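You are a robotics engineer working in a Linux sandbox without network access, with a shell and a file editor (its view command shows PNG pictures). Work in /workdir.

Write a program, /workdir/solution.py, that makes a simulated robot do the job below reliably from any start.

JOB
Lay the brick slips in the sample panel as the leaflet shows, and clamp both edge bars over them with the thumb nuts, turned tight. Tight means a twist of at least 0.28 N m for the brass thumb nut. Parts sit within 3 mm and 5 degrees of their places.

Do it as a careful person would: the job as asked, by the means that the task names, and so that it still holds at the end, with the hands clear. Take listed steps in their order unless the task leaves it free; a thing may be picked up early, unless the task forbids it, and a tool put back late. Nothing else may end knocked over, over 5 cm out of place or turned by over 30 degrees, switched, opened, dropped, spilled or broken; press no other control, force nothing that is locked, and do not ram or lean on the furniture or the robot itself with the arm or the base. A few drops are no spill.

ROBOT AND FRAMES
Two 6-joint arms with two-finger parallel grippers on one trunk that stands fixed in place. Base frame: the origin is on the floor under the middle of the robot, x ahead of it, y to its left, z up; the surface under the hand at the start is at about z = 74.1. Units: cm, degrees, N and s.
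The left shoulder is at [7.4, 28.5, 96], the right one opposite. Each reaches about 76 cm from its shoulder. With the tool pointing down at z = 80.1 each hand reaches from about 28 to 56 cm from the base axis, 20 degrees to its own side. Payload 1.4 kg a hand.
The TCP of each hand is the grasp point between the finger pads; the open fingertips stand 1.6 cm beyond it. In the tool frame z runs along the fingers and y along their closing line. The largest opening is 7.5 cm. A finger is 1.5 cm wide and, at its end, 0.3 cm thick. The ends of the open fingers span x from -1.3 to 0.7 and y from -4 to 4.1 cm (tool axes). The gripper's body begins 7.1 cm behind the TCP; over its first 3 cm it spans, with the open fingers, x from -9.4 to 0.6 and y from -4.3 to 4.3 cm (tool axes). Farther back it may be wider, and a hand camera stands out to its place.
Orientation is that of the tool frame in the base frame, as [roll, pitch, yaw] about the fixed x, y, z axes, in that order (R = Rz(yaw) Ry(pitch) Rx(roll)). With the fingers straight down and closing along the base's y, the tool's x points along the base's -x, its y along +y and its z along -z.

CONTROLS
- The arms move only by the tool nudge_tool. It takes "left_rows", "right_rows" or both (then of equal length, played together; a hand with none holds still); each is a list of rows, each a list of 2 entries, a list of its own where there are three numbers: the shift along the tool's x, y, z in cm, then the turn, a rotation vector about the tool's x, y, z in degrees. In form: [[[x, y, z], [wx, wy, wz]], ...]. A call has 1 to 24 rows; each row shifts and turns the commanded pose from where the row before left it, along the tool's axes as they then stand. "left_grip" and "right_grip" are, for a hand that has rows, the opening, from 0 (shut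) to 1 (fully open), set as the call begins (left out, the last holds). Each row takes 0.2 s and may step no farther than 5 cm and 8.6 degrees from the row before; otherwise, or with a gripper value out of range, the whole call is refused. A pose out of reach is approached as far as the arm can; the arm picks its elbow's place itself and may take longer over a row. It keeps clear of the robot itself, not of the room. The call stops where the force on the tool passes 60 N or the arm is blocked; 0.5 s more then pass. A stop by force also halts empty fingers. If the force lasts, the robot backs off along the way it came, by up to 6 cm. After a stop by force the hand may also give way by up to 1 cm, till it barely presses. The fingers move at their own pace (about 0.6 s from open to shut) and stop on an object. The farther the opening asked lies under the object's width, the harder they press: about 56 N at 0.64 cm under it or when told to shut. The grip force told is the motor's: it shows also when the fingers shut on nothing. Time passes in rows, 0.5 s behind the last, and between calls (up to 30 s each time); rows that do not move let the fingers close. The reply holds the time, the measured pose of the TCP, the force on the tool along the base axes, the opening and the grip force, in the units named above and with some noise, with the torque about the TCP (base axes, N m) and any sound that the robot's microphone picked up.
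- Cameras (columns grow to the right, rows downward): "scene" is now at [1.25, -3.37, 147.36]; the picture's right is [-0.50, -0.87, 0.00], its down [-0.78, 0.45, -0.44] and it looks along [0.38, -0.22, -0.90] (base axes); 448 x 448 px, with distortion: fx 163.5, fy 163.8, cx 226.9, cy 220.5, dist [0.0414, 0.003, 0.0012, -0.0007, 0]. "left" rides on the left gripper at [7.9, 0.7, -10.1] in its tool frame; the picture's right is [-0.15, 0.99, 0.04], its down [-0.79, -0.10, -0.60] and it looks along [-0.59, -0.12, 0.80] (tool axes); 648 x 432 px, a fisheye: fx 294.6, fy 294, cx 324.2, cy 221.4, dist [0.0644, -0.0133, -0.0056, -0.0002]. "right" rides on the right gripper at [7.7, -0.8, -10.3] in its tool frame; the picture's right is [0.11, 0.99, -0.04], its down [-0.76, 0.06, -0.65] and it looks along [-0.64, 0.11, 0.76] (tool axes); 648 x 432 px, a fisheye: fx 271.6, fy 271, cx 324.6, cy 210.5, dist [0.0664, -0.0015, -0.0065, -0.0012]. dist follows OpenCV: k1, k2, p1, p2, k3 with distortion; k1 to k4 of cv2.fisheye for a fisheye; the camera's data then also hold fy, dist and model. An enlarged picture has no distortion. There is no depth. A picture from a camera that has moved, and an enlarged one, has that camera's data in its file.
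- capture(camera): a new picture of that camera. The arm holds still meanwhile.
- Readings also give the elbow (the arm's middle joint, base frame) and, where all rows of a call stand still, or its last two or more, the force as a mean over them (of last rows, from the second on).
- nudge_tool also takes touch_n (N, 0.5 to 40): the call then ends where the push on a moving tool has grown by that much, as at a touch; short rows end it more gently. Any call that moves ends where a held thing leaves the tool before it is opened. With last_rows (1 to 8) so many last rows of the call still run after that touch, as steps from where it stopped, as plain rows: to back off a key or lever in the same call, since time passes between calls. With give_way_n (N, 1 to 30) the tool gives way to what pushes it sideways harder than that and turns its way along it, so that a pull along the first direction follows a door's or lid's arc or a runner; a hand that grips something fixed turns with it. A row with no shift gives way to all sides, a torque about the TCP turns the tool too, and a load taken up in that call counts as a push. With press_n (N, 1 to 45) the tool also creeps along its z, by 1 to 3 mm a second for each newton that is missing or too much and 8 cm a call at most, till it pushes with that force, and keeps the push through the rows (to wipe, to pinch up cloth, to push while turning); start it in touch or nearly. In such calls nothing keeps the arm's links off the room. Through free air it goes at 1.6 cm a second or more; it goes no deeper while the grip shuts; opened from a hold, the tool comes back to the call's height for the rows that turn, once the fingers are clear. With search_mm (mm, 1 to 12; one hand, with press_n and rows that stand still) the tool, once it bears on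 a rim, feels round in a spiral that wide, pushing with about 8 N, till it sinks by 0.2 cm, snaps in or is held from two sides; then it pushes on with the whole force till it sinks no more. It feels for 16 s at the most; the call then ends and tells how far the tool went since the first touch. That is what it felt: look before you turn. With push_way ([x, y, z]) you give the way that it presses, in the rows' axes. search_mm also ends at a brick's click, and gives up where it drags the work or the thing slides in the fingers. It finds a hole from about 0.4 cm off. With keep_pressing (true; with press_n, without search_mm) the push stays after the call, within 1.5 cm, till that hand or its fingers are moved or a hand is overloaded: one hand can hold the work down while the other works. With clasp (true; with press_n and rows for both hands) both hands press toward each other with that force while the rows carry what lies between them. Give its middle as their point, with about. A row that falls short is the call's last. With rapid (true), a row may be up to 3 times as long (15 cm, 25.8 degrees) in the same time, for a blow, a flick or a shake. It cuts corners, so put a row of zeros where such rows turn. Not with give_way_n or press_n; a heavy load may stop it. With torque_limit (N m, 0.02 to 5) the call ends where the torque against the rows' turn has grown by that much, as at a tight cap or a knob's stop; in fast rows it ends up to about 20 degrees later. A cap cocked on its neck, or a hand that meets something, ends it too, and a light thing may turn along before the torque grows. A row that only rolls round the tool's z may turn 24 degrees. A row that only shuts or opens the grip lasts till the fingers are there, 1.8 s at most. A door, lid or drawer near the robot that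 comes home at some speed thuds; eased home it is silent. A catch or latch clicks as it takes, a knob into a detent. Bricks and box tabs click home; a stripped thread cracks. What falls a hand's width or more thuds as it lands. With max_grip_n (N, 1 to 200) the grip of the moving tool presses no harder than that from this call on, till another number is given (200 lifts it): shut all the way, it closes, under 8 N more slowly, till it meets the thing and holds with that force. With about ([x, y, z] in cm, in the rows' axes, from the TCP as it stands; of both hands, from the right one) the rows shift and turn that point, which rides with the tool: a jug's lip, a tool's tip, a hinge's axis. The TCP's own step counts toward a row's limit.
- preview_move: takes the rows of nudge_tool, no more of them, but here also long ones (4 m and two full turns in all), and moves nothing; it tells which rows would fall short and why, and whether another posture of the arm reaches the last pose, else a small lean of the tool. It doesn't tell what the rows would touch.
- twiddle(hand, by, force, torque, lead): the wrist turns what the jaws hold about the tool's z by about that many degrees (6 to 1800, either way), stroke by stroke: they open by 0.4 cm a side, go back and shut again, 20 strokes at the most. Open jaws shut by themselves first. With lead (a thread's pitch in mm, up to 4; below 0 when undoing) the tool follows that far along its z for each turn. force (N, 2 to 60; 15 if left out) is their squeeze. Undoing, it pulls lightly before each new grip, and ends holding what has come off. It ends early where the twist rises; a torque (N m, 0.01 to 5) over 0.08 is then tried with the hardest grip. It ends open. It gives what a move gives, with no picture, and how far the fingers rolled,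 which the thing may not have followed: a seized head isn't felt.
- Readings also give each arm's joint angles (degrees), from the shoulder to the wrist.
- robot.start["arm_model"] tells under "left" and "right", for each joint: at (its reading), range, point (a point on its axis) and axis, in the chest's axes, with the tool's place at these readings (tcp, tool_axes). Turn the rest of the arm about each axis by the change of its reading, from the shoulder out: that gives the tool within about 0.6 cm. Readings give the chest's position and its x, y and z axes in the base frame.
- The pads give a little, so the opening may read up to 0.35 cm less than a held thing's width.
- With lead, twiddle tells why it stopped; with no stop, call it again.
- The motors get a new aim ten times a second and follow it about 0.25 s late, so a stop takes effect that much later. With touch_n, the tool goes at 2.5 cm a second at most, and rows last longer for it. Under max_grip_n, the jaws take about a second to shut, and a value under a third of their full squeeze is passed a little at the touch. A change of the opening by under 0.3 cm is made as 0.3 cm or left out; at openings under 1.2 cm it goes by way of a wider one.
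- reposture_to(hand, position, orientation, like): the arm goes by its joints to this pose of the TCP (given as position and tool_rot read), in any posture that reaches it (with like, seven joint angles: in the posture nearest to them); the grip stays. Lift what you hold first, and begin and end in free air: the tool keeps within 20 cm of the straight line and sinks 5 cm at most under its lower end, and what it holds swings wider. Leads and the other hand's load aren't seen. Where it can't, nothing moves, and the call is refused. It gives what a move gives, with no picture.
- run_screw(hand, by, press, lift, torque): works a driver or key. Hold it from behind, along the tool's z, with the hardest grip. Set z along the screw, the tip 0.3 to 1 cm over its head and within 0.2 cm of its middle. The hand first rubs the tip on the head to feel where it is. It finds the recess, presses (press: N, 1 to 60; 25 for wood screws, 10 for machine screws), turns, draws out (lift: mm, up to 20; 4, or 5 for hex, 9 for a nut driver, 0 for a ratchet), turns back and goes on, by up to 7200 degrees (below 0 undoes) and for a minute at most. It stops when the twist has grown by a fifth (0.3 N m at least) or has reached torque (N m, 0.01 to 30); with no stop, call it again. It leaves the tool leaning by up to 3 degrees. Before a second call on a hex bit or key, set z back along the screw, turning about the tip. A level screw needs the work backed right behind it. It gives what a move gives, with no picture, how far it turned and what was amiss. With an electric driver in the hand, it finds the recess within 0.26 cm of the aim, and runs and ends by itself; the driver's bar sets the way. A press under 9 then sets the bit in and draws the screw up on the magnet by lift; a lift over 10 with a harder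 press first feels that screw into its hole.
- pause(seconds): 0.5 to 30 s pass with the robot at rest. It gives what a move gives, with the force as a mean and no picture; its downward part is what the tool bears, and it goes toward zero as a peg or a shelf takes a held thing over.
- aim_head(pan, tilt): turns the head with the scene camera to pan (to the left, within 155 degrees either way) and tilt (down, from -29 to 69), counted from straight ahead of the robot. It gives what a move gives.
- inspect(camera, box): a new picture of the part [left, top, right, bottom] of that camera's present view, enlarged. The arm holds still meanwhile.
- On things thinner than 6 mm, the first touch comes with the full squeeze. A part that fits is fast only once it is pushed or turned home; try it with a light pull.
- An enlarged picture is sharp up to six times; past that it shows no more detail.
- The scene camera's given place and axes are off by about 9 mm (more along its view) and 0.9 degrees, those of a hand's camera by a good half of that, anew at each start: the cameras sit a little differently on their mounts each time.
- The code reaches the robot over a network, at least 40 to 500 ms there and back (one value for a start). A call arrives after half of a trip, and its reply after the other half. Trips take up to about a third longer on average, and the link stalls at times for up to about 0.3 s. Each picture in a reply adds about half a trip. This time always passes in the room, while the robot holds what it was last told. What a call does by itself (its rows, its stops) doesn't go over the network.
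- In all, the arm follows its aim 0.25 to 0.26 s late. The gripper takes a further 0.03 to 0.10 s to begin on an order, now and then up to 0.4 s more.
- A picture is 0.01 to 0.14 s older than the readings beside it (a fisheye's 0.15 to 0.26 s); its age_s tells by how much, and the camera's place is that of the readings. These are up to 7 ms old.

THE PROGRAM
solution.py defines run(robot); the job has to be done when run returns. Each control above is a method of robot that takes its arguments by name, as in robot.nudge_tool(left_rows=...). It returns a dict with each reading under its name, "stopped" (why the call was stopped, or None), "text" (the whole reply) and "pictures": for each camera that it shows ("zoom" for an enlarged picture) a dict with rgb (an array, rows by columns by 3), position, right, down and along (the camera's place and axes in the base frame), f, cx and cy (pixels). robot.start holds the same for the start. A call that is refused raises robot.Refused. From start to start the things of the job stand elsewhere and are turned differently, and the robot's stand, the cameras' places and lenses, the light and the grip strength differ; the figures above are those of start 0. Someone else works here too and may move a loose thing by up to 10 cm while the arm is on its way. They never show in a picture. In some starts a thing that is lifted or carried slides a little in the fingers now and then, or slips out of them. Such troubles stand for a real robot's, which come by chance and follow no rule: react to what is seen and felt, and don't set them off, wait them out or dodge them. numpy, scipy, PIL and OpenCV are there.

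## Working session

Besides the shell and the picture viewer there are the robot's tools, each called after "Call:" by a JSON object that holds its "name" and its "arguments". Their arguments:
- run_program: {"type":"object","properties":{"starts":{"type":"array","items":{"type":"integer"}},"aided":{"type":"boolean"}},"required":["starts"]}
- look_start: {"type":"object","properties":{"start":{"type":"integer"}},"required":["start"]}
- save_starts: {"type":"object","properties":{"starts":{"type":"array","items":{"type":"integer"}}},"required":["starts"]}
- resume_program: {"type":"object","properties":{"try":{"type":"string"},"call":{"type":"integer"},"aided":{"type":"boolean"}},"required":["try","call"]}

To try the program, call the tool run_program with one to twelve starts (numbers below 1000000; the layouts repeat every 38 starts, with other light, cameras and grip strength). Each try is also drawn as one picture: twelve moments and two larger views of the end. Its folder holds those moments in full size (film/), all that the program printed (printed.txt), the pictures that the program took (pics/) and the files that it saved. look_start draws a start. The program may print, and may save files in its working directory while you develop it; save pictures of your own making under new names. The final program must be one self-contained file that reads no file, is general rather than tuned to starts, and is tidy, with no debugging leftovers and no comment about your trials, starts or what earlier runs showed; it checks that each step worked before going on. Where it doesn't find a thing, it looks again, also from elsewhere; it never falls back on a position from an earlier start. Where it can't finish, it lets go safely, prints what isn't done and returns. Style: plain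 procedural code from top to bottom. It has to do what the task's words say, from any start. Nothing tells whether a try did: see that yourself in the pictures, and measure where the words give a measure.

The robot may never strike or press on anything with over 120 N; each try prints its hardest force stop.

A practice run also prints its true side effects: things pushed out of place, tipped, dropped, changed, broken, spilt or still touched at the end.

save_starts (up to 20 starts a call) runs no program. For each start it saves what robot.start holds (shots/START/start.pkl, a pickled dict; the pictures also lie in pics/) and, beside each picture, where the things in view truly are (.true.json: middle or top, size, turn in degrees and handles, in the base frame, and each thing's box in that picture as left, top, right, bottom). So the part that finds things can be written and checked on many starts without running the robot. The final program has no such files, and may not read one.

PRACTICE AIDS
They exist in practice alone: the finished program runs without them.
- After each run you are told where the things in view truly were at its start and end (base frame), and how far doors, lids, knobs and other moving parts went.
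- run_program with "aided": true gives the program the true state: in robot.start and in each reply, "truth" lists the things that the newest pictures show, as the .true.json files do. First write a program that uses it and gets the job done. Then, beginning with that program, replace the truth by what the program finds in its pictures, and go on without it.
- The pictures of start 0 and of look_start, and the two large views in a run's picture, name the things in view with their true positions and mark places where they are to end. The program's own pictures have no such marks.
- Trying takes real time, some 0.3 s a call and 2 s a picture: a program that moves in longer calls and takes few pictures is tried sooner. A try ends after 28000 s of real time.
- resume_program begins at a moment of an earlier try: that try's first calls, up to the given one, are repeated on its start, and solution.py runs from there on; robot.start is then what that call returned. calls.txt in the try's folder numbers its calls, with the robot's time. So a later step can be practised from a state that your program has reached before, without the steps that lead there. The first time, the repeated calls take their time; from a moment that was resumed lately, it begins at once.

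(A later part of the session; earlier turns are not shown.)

Call:
{"name": "run_program", "arguments": {"starts": [9,32,6,8,10,11], "aided": true}}

```text
start 9: the program ran to its end; ended at 1162 s after 656 calls; force stops 0; side effects: none; picture: runs/042_start9/film.png
truly, at the start (base frame, cm): sample panel middle [33.7, -26.0, 75.8], turned -95.0 degrees; yellow brick slip middle [26.9, 21.5, 74.3], turned -103.0 degrees; yellow brick slip middle [34.5, 4.3, 74.3], turned 168.0 degrees; red brick slip middle [24.3, -74.2, 74.3], turned 99.0 degrees; red brick slip middle [26.1, -56.7, 74.3], turned -12.0 degrees; brown half slip middle [52.8, 17.8, 74.3], turned 90.0 degrees; brown half slip middle [36.6, 15.5, 74.3], turned 100.0 degrees; brown half slip middle [50.3, -47.7, 74.3], turned -75.0 degrees; brown half slip middle [46.7, -64.8, 74.3], turned 120.0 degrees; edge bar middle [18.5, -14.1, 74.0], turned -5.0 degrees; edge bar middle [16.9, -38.9, 74.0], turned -4.0 degrees; brass thumb nut middle [56.4, -6.1, 74.3], turned -13.0 degrees; brass thumb nut middle [51.0, -30.5, 74.3], turned -32.0 degrees; leaflet middle [68.6, -30.5, 86.0], turned -98.0 degrees; fence nut middle [42.3, 34.7, 74.2], turned -85.0 degrees
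truly, at the end (base frame, cm): sample panel middle [33.7, -26.0, 75.8], turned -95.0 degrees; yellow brick slip middle [34.6, -15.1, 75.6], turned -95.0 degrees; yellow brick slip middle [32.8, -37.0, 75.6], turned 85.0 degrees; red brick slip middle [26.6, -25.3, 75.6], turned -95.0 degrees; red brick slip middle [40.9, -26.5, 75.6], turned 85.0 degrees; brown half slip middle [42.3, -10.1, 75.6], turned 85.0 degrees; brown half slip middle [27.9, -9.0, 75.6], turned 85.0 degrees; brown half slip middle [39.5, -43.1, 75.6], turned -95.0 degrees; brown half slip middle [25.0, -41.7, 75.6], turned 85.0 degrees; edge bar middle [35.6, -3.3, 76.9], turned 85.0 degrees; edge bar middle [31.7, -48.7, 76.9], turned 85.0 degrees; brass thumb nut middle [35.7, -3.3, 78.2], turned 30.0 degrees; brass thumb nut middle [31.8, -48.7, 78.2], turned 2.0 degrees; cross screwdriver middle [34.7, 51.8, 75.0], turned 93.0 degrees
The panel is laid and both thumb nuts are tight.

start 32: the program ran to its end; ended at 1350 s after 711 calls; force stops 0; side effects: none; picture: runs/042_start32/film.png
truly, at the start (base frame, cm): sample panel middle [34.6, -16.5, 77.0], turned -89.0 degrees; yellow brick slip middle [25.8, 14.8, 75.5], turned -19.0 degrees; yellow brick slip middle [27.7, -47.7, 75.5], turned -6.0 degrees; red brick slip middle [25.4, 31.2, 75.5], turned 75.0 degrees; red brick slip middle [40.3, -61.2, 75.5], turned -168.0 degrees; brown half slip middle [58.3, 10.4, 75.5], turned -47.0 degrees; brown half slip middle [55.7, 23.7, 75.5], turned 26.0 degrees; brown half slip middle [24.7, -60.0, 75.5], turned -93.0 degrees; brown half slip middle [47.2, -46.8, 75.5], turned 9.0 degrees; edge bar middle [19.1, -3.2, 75.2], turned 2.0 degrees;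 edge bar middle [19.2, -28.7, 75.2], turned 8.0 degrees; brass thumb nut middle [48.3, -20.5, 75.5], turned 36.0 degrees; brass thumb nut middle [60.6, -43.9, 75.5], turned 167.0 degrees
truly, at the end (base frame, cm): sample panel middle [34.6, -16.5, 77.0], turned -89.0 degrees; yellow brick slip middle [34.4, -6.0, 76.7], turned -89.0 degrees; yellow brick slip middle [34.7, -27.0, 76.7], turned 91.0 degrees; red brick slip middle [27.6, -16.5, 76.7], turned -89.0 degrees; red brick slip middle [41.5, -16.3, 76.7], turned -89.0 degrees; brown half slip middle [27.4, -0.8, 76.7], turned -89.0 degrees; brown half slip middle [41.1, -0.4, 76.7], turned -89.0 degrees; brown half slip middle [41.9, -32.2, 76.7], turned -89.0 degrees; brown half slip middle [28.0, -32.4, 76.7], turned -89.0 degrees; edge bar middle [34.1, 5.4, 78.0], turned 91.0 degrees; edge bar middle [35.0, -38.4, 78.0], turned 91.0 degrees; brass thumb nut middle [35.0, -38.4, 79.3], turned -130.0 degrees; brass thumb nut middle [34.1, 5.5, 79.3], turned -48.0 degrees; cross screwdriver middle [21.8, 56.3, 76.3], turned 105.0 degrees; fence nut middle [35.8, 45.3, 75.4], turned -139.0 degrees; fence nut middle [37.3, 51.5, 75.4], turned -122.0 degrees
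A step failed: the yellow slip is not where it was.
A step failed: the edge bar is not where it was.
A step failed: the edge bar is not where it was.
A step failed: the edge bar is not where it was.
A step failed: the edge bar is not where it was.
The panel is laid and both thumb nuts are tight.

start 6: the program ran to its end; ended at 1604 s after 835 calls; force stops 2, the hardest at 61 N; side effects: none; picture: runs/042_start6/film.png
truly, at the start (base frame, cm): sample panel middle [37.1, -26.7, 76.8], turned -95.0 degrees; yellow brick slip middle [45.7, 20.8, 75.5], turned -20.0 degrees; yellow brick slip middle [26.5, -54.9, 75.5], turned 10.0 degrees; red brick slip middle [28.8, -66.2, 75.5], turned 171.0 degrees; red brick slip middle [21.7, -39.3, 75.5], turned -96.0 degrees; brown half slip middle [75.1, -8.8, 75.5], turned -128.0 degrees; brown half slip middle [43.4, 9.0, 75.5], turned -80.0 degrees; brown half slip middle [64.9, -66.7, 75.5], turned -138.0 degrees; brown half slip middle [45.8, -68.7, 75.5], turned 3.0 degrees; edge bar middle [22.2, -17.3, 75.3], turned -4.0 degrees; edge bar middle [29.2, 10.4, 75.3], turned -7.0 degrees; brass thumb nut middle [57.7, -16.1, 75.5], turned 34.0 degrees; brass thumb nut middle [59.4, -20.9, 75.5], turned 169.0 degrees
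truly, at the end (base frame, cm): sample panel middle [37.1, -26.7, 76.8], turned -95.0 degrees; yellow brick slip middle [37.9, -17.3, 76.6], turned -95.0 degrees; yellow brick slip middle [36.3, -36.2, 76.6], turned -95.0 degrees; red brick slip middle [43.4, -27.3, 76.6], turned -95.0 degrees; red brick slip middle [30.9, -26.2, 76.6], turned 85.0 degrees; brown half slip middle [44.5, -13.1, 76.6], turned -95.0 degrees; brown half slip middle [32.1, -12.0, 76.6], turned -95.0 degrees; brown half slip middle [29.6, -40.5, 76.6], turned -95.0 degrees; brown half slip middle [42.0, -41.5, 76.6], turned -95.0 degrees; edge bar middle [38.8, -7.0, 77.8], turned 85.0 degrees; edge bar middle [35.4, -46.5, 77.8], turned -95.0 degrees; brass thumb nut middle [35.4, -46.5, 78.9], turned 53.0 degrees; brass thumb nut middle [38.8, -7.0, 78.9], turned 85.0 degrees
A step failed: the arm did not arrive.
The panel is laid and both thumb nuts are tight.

start 8: the program ran to its end; ended at 1453 s after 718 calls; force stops 0; side effects: none; picture: runs/042_start8/film.png
truly, at the start (base frame, cm): sample panel middle [45.0, -17.1, 75.9], turned -78.0 degrees; yellow brick slip middle [51.0, -57.0, 74.5], turned -10.0 degrees; yellow brick slip middle [43.0, -48.5, 74.5], turned 5.0 degrees; red brick slip middle [38.9, 9.3, 74.5], turned -161.0 degrees; red brick slip middle [32.9, 26.3, 74.5], turned -77.0 degrees; brown half slip middle [59.8, 10.7, 74.5], turned -8.0 degrees; brown half slip middle [57.2, 25.9, 74.5], turned -20.0 degrees; brown half slip middle [64.5, -48.3, 74.5], turned 122.0 degrees; brown half slip middle [70.0, -60.6, 74.5], turned 6.0 degrees; edge bar middle [28.8, -9.3, 74.3], turned 8.0 degrees; edge bar middle [32.0,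 -35.5, 74.3], turned 8.0 degrees; brass thumb nut middle [67.0, -29.5, 74.5], turned 4.0 degrees; brass thumb nut middle [59.6, -8.0, 74.5], turned -83.0 degrees
truly, at the end (base frame, cm): sample panel middle [45.0, -17.1, 75.9], turned -78.0 degrees; yellow brick slip middle [42.8, -7.6, 75.6], turned 102.0 degrees; yellow brick slip middle [47.0, -26.4, 75.6], turned -78.0 degrees; red brick slip middle [38.8, -18.5, 75.6], turned -78.0 degrees; red brick slip middle [51.1, -15.7, 75.6], turned -77.0 degrees; brown half slip middle [48.0, -1.7, 75.6], turned -77.0 degrees; brown half slip middle [35.7, -4.4, 75.6], turned -78.0 degrees; brown half slip middle [41.9, -32.6, 75.6], turned 102.0 degrees; brown half slip middle [54.2, -29.7, 75.6], turned -78.0 degrees; edge bar middle [40.6, 2.4, 76.8], turned 102.0 degrees; edge bar middle [49.3, -36.5, 76.8], turned 103.0 degrees; brass thumb nut middle [49.3, -36.6, 78.0], turned -117.0 degrees; brass thumb nut middle [40.7, 2.4, 78.0], turned -29.0 degrees; cross screwdriver middle [29.3, 51.1, 75.3], turned 112.0 degrees
The panel is laid and both thumb nuts are tight.

start 10: the program ran to its end; ended at 1288 s after 724 calls; force stops 0; side effects: none; picture: runs/042_start10/film.png
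truly, at the start (base frame, cm): sample panel middle [39.5, -21.8, 76.2], turned -97.0 degrees; yellow brick slip middle [36.7, 7.6, 74.8], turned -24.0 degrees; yellow brick slip middle [29.0, -52.8, 74.8], turned 2.0 degrees; red brick slip middle [39.1, 21.6, 74.8], turned 17.0 degrees; red brick slip middle [35.7, -64.5, 74.8], turned 150.0 degrees; brown half slip middle [64.8, -0.9, 74.8], turned 143.0 degrees; brown half slip middle [60.5, 13.5, 74.8], turned 179.0 degrees; brown half slip middle [49.3, -55.0, 74.8], turned 168.0 degrees; brown half slip middle [56.0, -63.6, 74.8], turned 63.0 degrees; edge bar middle [24.6, -11.4, 74.6], turned -2.0 degrees; edge bar middle [23.1, -35.3, 74.6], turned -9.0 degrees; brass thumb nut middle [59.7, -24.7, 74.8], turned 84.0 degrees; brass thumb nut middle [52.8, -21.5, 74.8], turned 126.0 degrees; fence nut middle [47.5, 37.7, 74.8], turned -110.0 degrees; leaflet middle [73.3, -29.2, 87.2], turned -88.0 degrees; fence nut middle [50.6, 44.0, 74.8], turned -132.0 degrees
truly, at the end (base frame, cm): sample panel middle [39.6, -21.8, 76.2], turned -96.0 degrees; yellow brick slip middle [40.7, -12.3, 75.9], turned -96.0 degrees; yellow brick slip middle [38.5, -31.4, 75.9], turned 84.0 degrees; red brick slip middle [33.3, -21.0, 75.9], turned -96.0 degrees; red brick slip middle [45.8, -22.4, 75.9], turned -96.0 degrees; brown half slip middle [47.5, -8.2, 75.9], turned 84.0 degrees; brown half slip middle [34.9, -6.6, 75.9], turned 84.0 degrees; brown half slip middle [44.3, -36.9, 75.9], turned 84.0 degrees; brown half slip middle [31.6, -35.4, 75.9], turned -97.0 degrees; edge bar middle [37.4, -41.7, 77.1], turned -96.0 degrees; edge bar middle [41.9, -1.9, 77.1], turned -96.0 degrees; brass thumb nut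 middle [59.7, -24.7, 74.8], turned 84.0 degrees; brass thumb nut middle [38.3, -38.4, 77.9], turned -6.0 degrees; cross screwdriver middle [34.7, 49.8, 75.6], turned 53.0 degrees
A step failed: the yellow slip is not where it was.
A step failed: the thumb nut is not in the fingers.
A step failed: the thumb nut is not where it was.
A step failed: the thumb nut is not where it was.
A step failed: the thumb nut is not where it was.
A step failed: the thumb nut is not where it was.
A step failed: the thumb nut is not where it was.
Giving up: the step failed 6 times.
Not done: 2 x thumb nut

start 11: the program ran to its end; ended at 1717 s after 1067 calls; force stops 0; side effects: none; picture: runs/042_start11/film.png
truly, at the start (base frame, cm): sample panel middle [47.9, -13.1, 75.8], turned 95.0 degrees; yellow brick slip middle [43.7, 36.0, 74.4], turned -169.0 degrees; yellow brick slip middle [51.6, -48.9, 74.4], turned -92.0 degrees; red brick slip middle [39.1, 17.7, 74.4], turned 10.0 degrees; red brick slip middle [41.3, -62.6, 74.4], turned 88.0 degrees; brown half slip middle [55.1, 17.4, 74.4], turned 80.0 degrees; brown half slip middle [76.2, 23.4, 74.4], turned -64.0 degrees; brown half slip middle [67.7, -38.8, 74.4], turned 163.0 degrees; brown half slip middle [68.9, -54.4, 74.4], turned 98.0 degrees; edge bar middle [31.5, 0.7, 74.1], turned 3.0 degrees; edge bar middle [31.6, -23.3, 74.1], turned 7.0 degrees; brass thumb nut middle [65.3, 24.3, 74.4], turned 105.0 degrees; brass thumb nut middle [62.5, -15.3, 74.4], turned -110.0 degrees; fence nut middle [47.1, 48.6, 74.4], turned -132.0 degrees
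truly, at the end (base frame, cm): sample panel middle [47.9, -13.1, 75.8], turned 95.0 degrees; yellow brick slip middle [46.8, -2.7, 75.6], turned 95.0 degrees; yellow brick slip middle [48.9, -23.3, 75.6], turned 95.0 degrees; red brick slip middle [54.7, -12.3, 75.6], turned -85.0 degrees; red brick slip middle [41.2, -13.6, 75.6], turned -85.0 degrees; brown half slip middle [39.5, 1.9, 75.6], turned -85.0 degrees; brown half slip middle [43.3, 35.5, 74.4], turned -65.0 degrees; brown half slip middle [42.7, -29.1, 75.6], turned 95.0 degrees; brown half slip middle [53.2, 3.0, 75.6], turned 95.0 degrees; edge bar middle [31.5, 0.7, 74.1], turned 3.0 degrees; edge bar middle [31.6, -23.3, 74.1], turned 7.0 degrees; brass thumb nut middle [65.3, 24.3, 74.4], turned 105.0 degrees; brass thumb nut middle [62.5, -15.3, 74.4], turned -110.0 degrees; cross screwdriver middle [31.8, 53.8, 75.1], turned 45.0 degrees
A step failed: the half slip does not go into its place.
A step failed: the half slip gets no nearer to its place.
A step failed: the half slip gets no nearer to its place.
A step failed: the half slip gets no nearer to its place.
A step failed: the half slip gets no nearer to its place.
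A step failed: the half slip gets no nearer to its place.
A step failed: the half slip gets no nearer to its place.
Giving up: the step failed 6 times.
Not done: 1 x half slip, 2 x edge bar, 2 x thumb nut
```

```bash
cd /workdir && ls && wc -l src/*.py && cat tools/mk.sh tools/ev.sh tools/lg.sh
```

```text
dev
exp
layouts.txt
pics
runs
shots
solution.py
src
start0
tools
  209 src/a_geom.py
  260 src/b_vision.py
  224 src/c_survey.py
  294 src/d_plan.py
  172 src/e_arm.py
  340 src/f_skills.py
  220 src/g_main.py
 1719 total
#!/bin/bash
# mk.sh exp [state.pkl]
cd /workdir; cat src/[a-g]_*.py dev/hooks.py $1 > solution.py
if [ -n "$2" ]; then python3 -c "
import zlib,base64,sys
print('\nimport zlib,base64\nSTATE=zlib.decompress(base64.b64decode(%r))'%base64.b64encode(zlib.compress(open('$2','rb').read())))" >> solution.py; fi
cd /tmp; python3 -c "exec(open('/workdir/solution.py').read())"
#!/bin/bash
# ev.sh RUNNO starts...
r=$1; shift
for s in "$@"; do echo == $s; grep -hE "TIGHTEN|TROUBLE|STOP|SOUND|PERCHED|RETURNED|SLID" /workdir/runs/${r}_start$s/out.txt | grep -v "torque grew\|in seat_one" | sed 's/out of reach, approached as far as the arm can//; s/; the commanded.*//' | cut -c1-140 | head -${N:-24}; done
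#!/bin/bash
awk -F'[][ ]' -v a=$2 -v b=$3 '$2>=a && $2<=b' /workdir/runs/$1/out.txt | cut -c1-${4:-135}
```

```bash
cd /workdir && cat src/a_geom.py src/b_vision.py
```

```text
"""Lays the brick slips in the sample panel and clamps the edge bars with the thumb nuts.

The head camera finds the panel and the parts. Each arm is then calibrated on the panel with its
own camera, which also guides every grip and every placing and checks the result.
Units are cm and degrees; a pose is a 4 x 4 matrix. A part's own frame lies in the middle of its
underside, with x along its length.
"""
from contextlib import suppress

import cv2
import numpy as np
from scipy.optimize import least_squares
from scipy.spatial.transform import Rotation

# The kit at scale 1. Its true scale is measured.
SIZE = {"yellow slip": (19.4, 5.7, 1.5), "red slip": (19.4, 5.7, 1.5), "half slip": (9.2, 5.7, 1.5),
        "edge bar": (20.0, 3.8, 1.0), "thumb nut": (2.6, 2.6, 1.5),
        "panel": (45.2, 20.8, 1.86), "rail": (2.32, 20.8, 2.6)}
RAIL_X, STUD_X, POCKET_RIM, POCKET_PLAY = 21.46, 21.2, 1.6, 0.14
# The leaflet's steps in their order: part, place on the panel, turn.
SEATS = ([("yellow slip", (x, 0, 1.1), 0) for x in (-10.2, 10.2)]
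         + [("red slip", (0, y, 1.1), 0) for y in (-6.7, 6.7)]
         + [("half slip", (x, y, 1.1), 0) for x in (-15.3, 15.3) for y in (-6.7, 6.7)]
         + [("edge bar", (x, 0, 2.6), 90) for x in (-STUD_X, STUD_X)]
         + [("thumb nut", (x, 0, 3.6), 0) for x in (-STUD_X, STUD_X)])
KINDS = list(dict.fromkeys(kind for kind, _, _ in SEATS))

# The robot.
ROUGH_TABLE_HEIGHT = 74.1  # only a first guess: the head camera measures it
SIDE = {"left": 1, "right": -1}
JOINT_RANGE = np.array([[-148, 173], [-37, 118], [2, 175], [-88, 88], [2, 178], [-118, 118]])
WRIST_TO_TCP = np.array([4.4, 0, 16.63])
FINGERTIP = np.array([0, 0, 1.6])
FULL_OPENING = 7.5
BASE_PLAY = 0.14
PAD_GIVE = 0.04
JOINT_DRAG = np.array([0.18, 0.52, 0.1, 0.23, 0.21, 0.33])
JOINT_GIVE = np.degrees(1 / np.array([80, 80, 80, 10, 10, 10]))  # degrees for each N m
DOWN = np.diag([-1.0, 1.0, -1.0, 1.0])

# What is known of the room and of each arm; run() fills both.
world = {}
arms = {}


class Trouble(Exception):
    """A step did not work."""


# ---------------------------------------------------------------- geometry

def pose(place=(0, 0, 0), turn=(0, 0, 0)):
    """Poses from places and rotation vectors."""
    place, turn = np.broadcast_arrays(np.asarray(place, float), np.asarray(turn, float))
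    T = np.zeros(place.shape[:-1] + (4, 4))
    T[..., :3, :3] = Rotation.from_rotvec(np.radians(turn.reshape(-1, 3))).as_matrix().reshape(place.shape + (3,))
    T[..., :3, 3] = place
    T[..., 3, 3] = 1
    return T


def xyz(x=0, y=0, z=0):
    return np.stack(np.broadcast_arrays(x, y, z), -1).astype(float)


def inv(T):
    return np.linalg.inv(T)


def length(v):
    return np.linalg.norm(v, axis=-1)


def apply(T, points):
    """Points carried by one pose, or by each of many."""
    return np.asarray(points, float) @ np.swapaxes(T[..., :3, :3], -1, -2) + (T[..., None, :3, 3] if T.ndim > 2 else T[:3, 3])


def turn_of(T):
    return Rotation.from_matrix(T[..., :3, :3].reshape(-1, 3, 3)).as_rotvec(degrees=True).reshape(T.shape[:-2] + (3,))


def slant(T):
    return np.degrees(np.arccos(np.minimum(np.abs(T[..., 2, 2]), 1)))


def gap(A, B):
    """The shift and the turn that lead from A to B, along the outer axes."""
    return np.concatenate([B[..., :3, 3] - A[..., :3, 3], turn_of(B @ inv(A))], -1)


def is_within(miss, across, height, turn):
    return length(miss[:2]) < across and abs(miss[2]) < height and length(miss[3:]) < turn


def stepped(T, step):
    """T after a shift and a turn as gap() gives them."""
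    return pose(T[..., :3, 3] + step[..., :3], step[..., 3:]) @ pose(-T[..., :3, 3]) @ T


def raised(T, by):
    return pose(xyz(z=by)) @ T


def size_of(kind):
    return np.array(SIZE[kind]) * world["scale"]


def corners(kind, margin=0.0):
    """The corners of a part's box: four below, then four on top."""
    x, y, z = size_of(kind) * [0.5, 0.5, 1] + [margin, margin, 0]
    return np.array([(a * x, b * y, c * z) for c in (0, 1) for a, b in ((-1, -1), (1, -1), (1, 1), (-1, 1))])


def seat_pose(seat):
    """A seat in the panel's frame."""
    _, place, turn = SEATS[seat]
    return pose(np.array(place) * world["scale"], (0, 0, turn))


def open_seats(kind):
    return [seat for seat in range(len(SEATS)) if SEATS[seat][0] == kind and seat not in world["seated"]]


def loose_parts(kind):
    return [part for part in world["parts"] if part["kind"] == kind]


def is_missing(kind):
    return len(loose_parts(kind)) < len(open_seats(kind))


def forget(part):
    world["parts"] = [other for other in world["parts"] if other is not part]


def table_height():
    return world["table height"]


# ---------------------------------------------------------------- the arm's kinematics

def shoulder(hand):
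    return np.array([6.0, 30.0 * SIDE[hand], 96.0])


def link_poses(hand, joints):
    """The poses of the six joints and, last, of the tool."""
    side = SIDE[hand]
    links = ((shoulder(hand), (0, 0, -side)), ((2, 0, 0), (0, 1, 0)), ((0, 0, 26.4), (0, 1, 0)),
             ((-6, 0, 24.5), (0, 1, 0)), ((0, 0, 7.4), (-side, 0, 0)), ((0, 0, 0), (0, 0, -side)))
    angles = joints - [0, 0, 0, 0, 90, 0]
    chain = [np.eye(4)]
    for i, (offset, axis) in enumerate(links):
        chain.append(chain[-1] @ pose(offset, angles[..., i, None] * axis))
    return chain[1:] + [chain[-1] @ pose(WRIST_TO_TCP)]


def joints_for(hand, T):
    """Joint angles for tool poses, and how much stretch the arm has to spare there."""
    side, R = SIDE[hand], T[..., :3, :3]
    wrist = T[..., :3, 3] - R @ WRIST_TO_TCP - shoulder(hand)
    swing = np.arctan2(wrist[..., 1], wrist[..., 0])
    cos, sin = np.cos(swing), np.sin(swing)
    across = R[..., 1, :] * cos[..., None] - R[..., 0, :] * sin[..., None]
    pitch = np.arctan2(R[..., 0, 2] * cos + R[..., 1, 2] * sin, R[..., 2, 2]) % (2 * np.pi)
    out, up = length(wrist[..., :2]) - 2 - 7.4 * np.sin(pitch), wrist[..., 2] - 7.4 * np.cos(pitch)
    span, upper, fore = np.hypot(out, up), 26.4, np.hypot(24.5, 6)
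    bend = np.arccos(np.clip((span ** 2 - upper ** 2 - fore ** 2) / (2 * upper * fore), -1, 1))
    lean = np.arctan2(out, up) - np.arctan2(fore * np.sin(bend), upper + fore * np.cos(bend))
    elbow = bend + np.arctan2(6, 24.5)
    angles = [-side * swing, lean, elbow, pitch - lean - elbow,
              np.pi / 2 + side * np.arcsin(np.clip(across[..., 2], -1, 1)),
              -side * np.arctan2(across[..., 0], across[..., 1])]
    return np.degrees(np.stack(angles, -1)), upper + fore - span


# An arm's errors: six joint zeros, the sag of three joints, the place and tilt of its foot, and
# the place and tilt of its hand. This is how large each may be.
ERROR_SPREAD = np.array([2, 1.3, 1.3, 2.5, 2.5, 2.5, 0.6, 0.6, 1, 2, 2, 2, 0.6, 0.8, 0.4, 0.3, 0.4, 0.6, 0.6])


def joint_errors(errors, joints):
    upper, fore, wrist = np.moveaxis(np.radians(np.cumsum(joints[..., 1:4], -1)), -1, 0)
    levers = np.stack([26.4 * np.sin(upper), 24.5 * np.sin(fore) - 6 * np.cos(fore), 12 * np.sin(wrist)], -1)
    total = errors[:6] + np.zeros_like(joints)
    total[..., 1:4] += errors[6:9] * np.cumsum(levers[..., ::-1], -1)[..., ::-1] / 30
    return total


def end_errors(hand, errors):
    foot = pose(shoulder(hand) + errors[9:12], xyz(*errors[12:14])) @ pose(-shoulder(hand))
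    return foot, pose(errors[14:17], xyz(*errors[17:19]))


def true_pose(hand, errors, joints):
    """Where the fingers are when the joints read so."""
    foot, tool = end_errors(hand, errors)
    return foot @ link_poses(hand, joints + joint_errors(errors, joints))[-1] @ tool


def readings_for(hand, T):
    """What the joints have to read for the fingers to be at T, and the stretch to spare."""
    errors = arms[hand]["errors"]
    foot, tool = end_errors(hand, errors)
    joints, spare = joints_for(hand, inv(foot) @ T @ inv(tool))
    return joints - joint_errors(errors, joints - joint_errors(errors, joints)), spare


# ---------------------------------------------------------------- pictures

# How the picture is expected to change across an edge, outward, in the channels of channels().
ANY, DARKER, SHADED, LIGHTER, COLDER = (0, 0, 0), (-1, 0, 0), (-1, 0.5, 0), (1, 0, 0), (0, -1, -0.5)


def channels(rgb):
    """Log brightness, red against blue, and red against green."""
    log = np.log(cv2.GaussianBlur(rgb.astype(np.float32), (0, 0), 0.7) + 30)
    return np.dstack([log @ np.float32([0.3, 0.55, 0.15]), log[..., 0] - log[..., 2], 1.5 * (log[..., 0] - log[..., 1])])


def prepared(picture):
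    """A picture with its camera's stated pose, its channels and a mask of the usable pixels."""
    camera = pose(picture["position"])
    camera[:3, :3] = Rotation.from_matrix(np.transpose([picture["right"], picture["down"], picture["along"]])).as_matrix()
    return dict(picture, camera=camera, channels=channels(picture["rgb"]), usable=np.ones(picture["rgb"].shape[:2], np.uint8))


def project(picture, points):
    """The pixels at which points of the room are seen."""
    x, y, z = np.moveaxis(apply(inv(picture["camera"]), points), -1, 0)
    if picture.get("model") == "fisheye":
        radius = np.hypot(x, y) + 1e-9
        angle = np.minimum(np.arctan2(radius, z), 1.45)
        gain = angle * np.polyval([*picture["dist"][3::-1], 1], angle ** 2) / radius
    else:
        gain = 1 / np.maximum(z, 1e-3)
    return np.stack([picture["cx"] + picture["f"] * gain * x, picture["cy"] + picture.get("fy", picture["f"]) * gain * y], -1)


def sample(image, pixels):
    """An image's values at a two-dimensional array of pixels; zero outside."""
    return cv2.remap(image, pixels.astype(np.float32), None, cv2.INTER_LINEAR)


def blot(picture, points, margin):
    """Takes what a convex body hides out of the usable pixels."""
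    hull = cv2.convexHull(np.int32(np.round(np.clip(project(picture, points), -3000, 3000))))
    cv2.fillConvexPoly(picture["usable"], hull, 0)
    cv2.polylines(picture["usable"], [hull], True, 0, 2 * margin + 1)


# ---------------------------------------------------------------- edge models
# A model is an array with a row for each edge point: its place, the edge's direction, the outward
# direction, the change expected across it, and the group (0 or 1) that it is scored in.

def line(start, end, outward, change, group, spacing=0.6):
    start, end = np.array(start, float), np.array(end, float)
    count = max(1, round(length(end - start) / spacing))
    share = (np.arange(count)[:, None] + 0.5) / count
    rest = np.r_[(end - start) / length(end - start), outward, change, group]
    return np.c_[start + share * (end - start), np.tile(rest, (count, 1))]


def circle(middle, radius, outward, change, group, count):
    angle = np.arange(count) * 2 * np.pi / count
    spoke = xyz(np.cos(angle), np.sin(angle))
    return np.c_[middle + radius * spoke, xyz(-np.sin(angle), np.cos(angle)), outward * spoke,
                 np.tile(np.r_[change, group], (count, 1))]


def box_edges(kind, eye, outline=ANY, with_foot=False):
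    """The top edges of a box. A side that faces the eye shows in shade, and may show its foot."""
    box, rows = corners(kind), []
    for i in range(4):
        start, end, spacing = box[4 + i], box[4 + (i + 1) % 4], 0.35 if i % 2 else 0.6
        outward = np.cross(end - start, (0, 0, 1)) / length(end - start)
        facing = (eye - start) @ outward / abs(eye[2] - start[2])
        rows.append(line(start, end, outward, SHADED if facing > 0.07 else outline, i % 2, spacing))
        if with_foot and facing > 0.18:
            along, rounding = (end - start) / length(end - start), 0.035 * (xyz(z=1) - outward)
            rows += [line(box[i] + rounding, box[(i + 1) % 4] + rounding, outward, ANY, i % 2, 2 * spacing),
                     line(box[i], start, -along, ANY, 1 - i % 2, 0.15 / min(facing, 0.7)),
                     line(box[(i + 1) % 4], end, along, ANY, 1 - i % 2, 0.15 / min(facing, 0.7))]
    return np.vstack(rows)


def nut_edges(eye):
    """The outline of a nut's knurled head, and its hole."""
    radius, _, height = size_of("thumb nut") * [0.5, 0.5, 1]
    toward = xyz(*eye[:2]) / length(eye[:2])
    top, foot = circle((0, 0, height), 0.93 * radius, 1, ANY, 0, 28), circle((0, 0, 0.4 * height), 0.95 * radius, 1, ANY, 0, 20)
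    rows = [top[top[:, 6:9] @ toward < 0], foot[foot[:, 6:9] @ toward > 0], circle((0, 0, height), 0.3 * radius, -1, DARKER, 1, 14)]
    for way in (-1, 1):
        out = way * np.cross(toward, (0, 0, 1))
        rows.append(line(0.97 * radius * out + (0, 0, 0.4 * height), 0.97 * radius * out + (0, 0, 0.9 * height), out, ANY, 0, 0.3))
    return np.vstack(rows)


def part_edges(kind, eye, loose):
    if kind == "thumb nut":
        return nut_edges(eye)
    rows, scale = [box_edges(kind, eye, ANY, loose)], world["scale"]
    if kind == "edge bar":
        rows += [circle(xyz(x, 0, 0.95) * scale, radius * scale, -1, ANY, 1, 10)
                 for x, radius in ((-7, 0.39), (0, 0.49), (7, 0.39))]
    return np.vstack(rows)


def carried(edges, T):
    turned = [edges[:, i:i + 3] @ T[:3, :3].T for i in (3, 6)]
    return np.c_[apply(T, edges[:, :3]), turned[0], turned[1], edges[:, 9:]]


def unhidden(edges, eye, solids):
    """The edge points that none of the solids, given as (kind, pose), hides from the eye."""
    for kind, T in solids:
        start, box = apply(inv(T), eye), corners(kind, 0.12)
        way = apply(inv(T), edges[:, :3]) - start + 1e-9
        low, high = (box[0] - start) / way, (box[6] + (0, 0, 0.1) - start) / way
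        enter, leave = np.minimum(low, high).max(1), np.maximum(low, high).min(1)
        edges = edges[(enter > leave) | (enter > 1) | (leave < 0)]
    return edges


def panel_solids():
    """The rails and the parts that are in place, in the panel's frame."""
    rails = [("rail", pose((way * RAIL_X * world["scale"], 0, 0))) for way in (-1, 1)]
    return rails + [(SEATS[seat][0], T) for seat, T in world["seated"].items()]


def panel_edges(eye):
    """The edges of the panel as far as it is built."""
    scale, rows = world["scale"], []
    for seat, (kind, place, _) in enumerate(SEATS[:8]):
        rim = corners(kind, POCKET_PLAY * scale)[:4] + xyz(*place[:2], POCKET_RIM) * scale
        for i in range(4):
            start, end = rim[i], rim[(i + 1) % 4]
            inward = np.cross((0, 0, 1), end - start) / length(end - start)
            if seat not in world["seated"] and (eye - start) @ inward > -0.8 * (eye[2] - start[2]):
                rows.append(line(start, end, inward, DARKER, i % 2, 0.7 if i % 2 else 1.2))
    border = box_edges("panel", eye)
    rows.append(border[border[:, 12] == 0][::2])
    solids = panel_solids()
    rows = [unhidden(np.vstack(rows), eye, solids)]
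    for i, (kind, T) in enumerate(solids):
        if kind != "thumb nut":
            edges = carried(box_edges(kind, apply(inv(T), eye), COLDER if kind == "rail" else ANY), T)
            edges[:, 12] = np.abs(edges[:, 4]) > 0.7
            rows.append(unhidden(edges[::2] if kind == "rail" else edges, eye, solids[:i] + solids[i + 1:]))
    return np.vstack(rows)


def finger_edges(_eye):
    """The outline of the open fingers, in the tool's frame."""
    outer = [(0.7, 3.95, 0.98), (0.7, 4.11, 0.04), (0.7, 4.3, -1), (0.7, 4.6, -2.05), (0.7, 5.03, -3.09), (0.7, 5.48, -4.14)]
    inner = [(-0.88, 3.75, 0.8), (-1.9, 3.75, -0.4), (-2.51, 3.75, -1.4), (-3.08, 3.75, -2.4), (-3.82, 3.75, -3.4)]
    tip = [(0.33, 4.0, 1.62), (0.33, 4.08, 1.62)]
    rows = []
    for mirror in ((1, -1, 1), (1, 1, 1)):
        for points, outward, spacing in ((outer, (0, 1, 0), 0.3), (inner, (0, -1, 0), 0.4), (tip, (0, 0, 1), 0.02)):
            points = np.multiply(points, mirror)
            rows += [line(a, b, np.multiply(outward, mirror), LIGHTER, mirror[1] > 0, spacing) for a, b in zip(points, points[1:])]
    return np.vstack(rows)


# ---------------------------------------------------------------- fitting a model to a picture

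def edge_pixels(picture, T, edges, pivot):
    """Each edge point's pixel, its outward normal there, and how far along that normal it goes
    for each cm and degree that the model moves about the pivot."""
    pixels = project(picture, apply(T, edges[:, :3]))
    rate = np.stack([(project(picture, apply(T, edges[:, :3] + 1e-3 * axis)) - pixels) / 1e-3 for axis in np.eye(3)], -1)
    along = np.einsum("nij,nj->ni", rate, edges[:, 3:6])
    normal = along[:, ::-1] * [1, -1] / (length(along)[:, None] + 1e-9)
    normal *= np.sign(np.einsum("ni,nij,nj->n", normal, rate, edges[:, 6:9]))[:, None]
    shift = np.einsum("ni,nij->nj", normal, rate)
    return pixels, normal, np.c_[shift, np.radians(np.cross(edges[:, :3] - pivot, shift))]


def edges_near(picture, pixels, normal, change, reach, tint):
    """Offsets and strengths of the strongest image edges along each normal, and where the
    search line is in view."""
    steps = np.arange(-reach - 2, reach + 3)
    track = pixels[:, None] + steps[:, None] * normal[:, None]
    beside = normal[:, None, ::-1] * [1.5, -1.5]
    profile = sum(sample(picture["channels"], track + i * beside) for i in (-1, 0, 1))
    slope = (profile[:, 2:] - profile[:, :-2]) / 6
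    agreement = (slope * change[:, None]).sum(2)
    size = np.where(change[:, :1] != 0, np.maximum(agreement, 0), length(slope) * np.where(agreement >= 0, 1, 0.2))
    usable = (sample(picture["usable"], track - beside) & sample(picture["usable"], track + beside)) > 0
    usable = usable[:, :-4] & usable[:, 4:]
    before, here, after = size[:, :-2], size[:, 1:-1], size[:, 2:]
    peak = (here > before) & (here >= after) & usable
    strength = peak * here ** 2 / (here ** 2 + 0.012 ** 2) * (0.6 + 0.4 * here / (here + 0.05))
    if tint is not None:
        strength *= 0.1 + 0.9 / (1 + (length(profile[:, :-4, 1:] / 3 - tint) / 0.2) ** 6)
    offset = np.where(peak, steps[2:-2] + 0.5 * (before - after) / np.minimum(before - 2 * here + after, -1e-9), 1e3)
    best = np.argsort(-strength, 1)[:, :6]
    return np.take_along_axis(offset, best, 1), np.take_along_axis(strength, best, 1), usable


def search_step(rate, offset, strength, so_far, width):
    """A narrowing random search for the move that lays the most model points on image edges."""
    random = np.random.default_rng(0)
    moves, step, spread = np.zeros((1, 6)), 1.2 * width, length(rate)
    grid = np.arange(-64, 65, dtype=np.float32)
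    while step * np.median(spread) > 1:
        moves = np.r_[moves, moves[random.integers(len(moves), size=1000)] + step * random.normal(size=(1000, 6))]
        slack = np.maximum(0.6 * step * spread, 2.4)[:, None, None]
        worth = (strength[:, None] * np.maximum(0, 1 - np.abs(grid[:, None] - offset[:, None]) / slack)).max(2)
        cell = np.clip(moves @ rate.T + 64.5, 0, 128).astype(int) + len(grid) * np.arange(len(rate))
        score = worth.ravel()[cell].mean(1) - 0.002 * ((moves + so_far) ** 2).sum(1)
        moves, step = moves[np.argsort(-score)[:30]], 0.55 * step
    return moves[0]


def fit(picture, guess, model, spread, pivot=(0, 0, 0), tint=None):
    """Lays an edge model on a picture. model(eye) gives its edges, and spread how far the guess
    may be off along and about its own axes; tint is the colour to be found inside the edges. Gives
    the pose and a score from 0 to 1: the share of the edges in view that were found, in the worse
    of the two groups."""
    pivot, spread = np.array(pivot, float), np.array(spread, float)
    move, T = np.zeros(6), guess
    for width, slacks in ((1, (4, 3)), (0.3, (3, 2, 1.5)), (0.08, (2, 1.5)), (0, (1.5, 1, 1)), (0, (1, 1))):
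        edges = model(apply(inv(T), picture["camera"][:3, 3]))
        if len(edges) < 8:
            return guess, 0.0
        pixels, normal, rate = edge_pixels(picture, T, edges, pivot)
        rate = rate * spread
        reach = int(4 + width * min(56, 3 * np.percentile(length(rate), 90)))
        offset, strength, usable = edges_near(picture, pixels, normal, edges[:, 9:12], reach, tint)
        keep = usable.any(1)
        if keep.sum() < 8:
            return guess, 0.0
        rate, offset, strength = rate[keep], offset[keep], strength[keep]
        step, rows = search_step(rate, offset, strength, move, width), np.arange(len(rate))
        for slack in slacks:
            miss = offset - (rate @ step)[:, None]
            nearest = (strength * np.exp(-0.5 * (miss / (slack + 0.5)) ** 2)).argmax(1)
            miss = miss[rows, nearest]
            weight = strength[rows, nearest] * np.exp(-0.5 * (miss / slack) ** 2)
            step = step + np.linalg.solve(rate.T @ (rate * weight[:, None]) + np.eye(6), rate.T @ (weight * miss) - move - step)
        move = move + step
        T = guess @ pose(pivot + (move * spread)[:3], (move * spread)[3:]) @ pose(-pivot)
    in_view, group = usable[keep, reach], edges[keep, 12]
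    return T, min(weight[in_view & (group == i)].sum() / max((in_view & (group == i)).sum(), 6) for i in (0, 1))


def top_pixels(picture, kind, T):
    face = corners(kind)[6] * xyz(*np.meshgrid(np.linspace(-0.9, 0.9, 15), np.linspace(-0.8, 0.8, 7)), 1)
    return project(picture, apply(T, face))


def top_colour(picture, kind, T):
    """The median of the channels over a part's top."""
    pixels = top_pixels(picture, kind, T)
    seen = sample(picture["channels"], pixels)[sample(picture["usable"], pixels) > 0]
    return np.median(seen, 0) if len(seen) else np.zeros(3)


def fit_part(picture, kind, guess, spread, pivot=None, loose=True):
    tint = top_colour(picture, kind, guess)[1:]
    if kind == "thumb nut":
        tint, spread = None, np.minimum(spread, (9, 9, 9, 0.5, 0.5, 0))
    pivot = xyz(z=size_of(kind)[2]) if pivot is None else pivot
    return fit(picture, guess, lambda eye: part_edges(kind, eye, loose), spread, pivot, tint)
```

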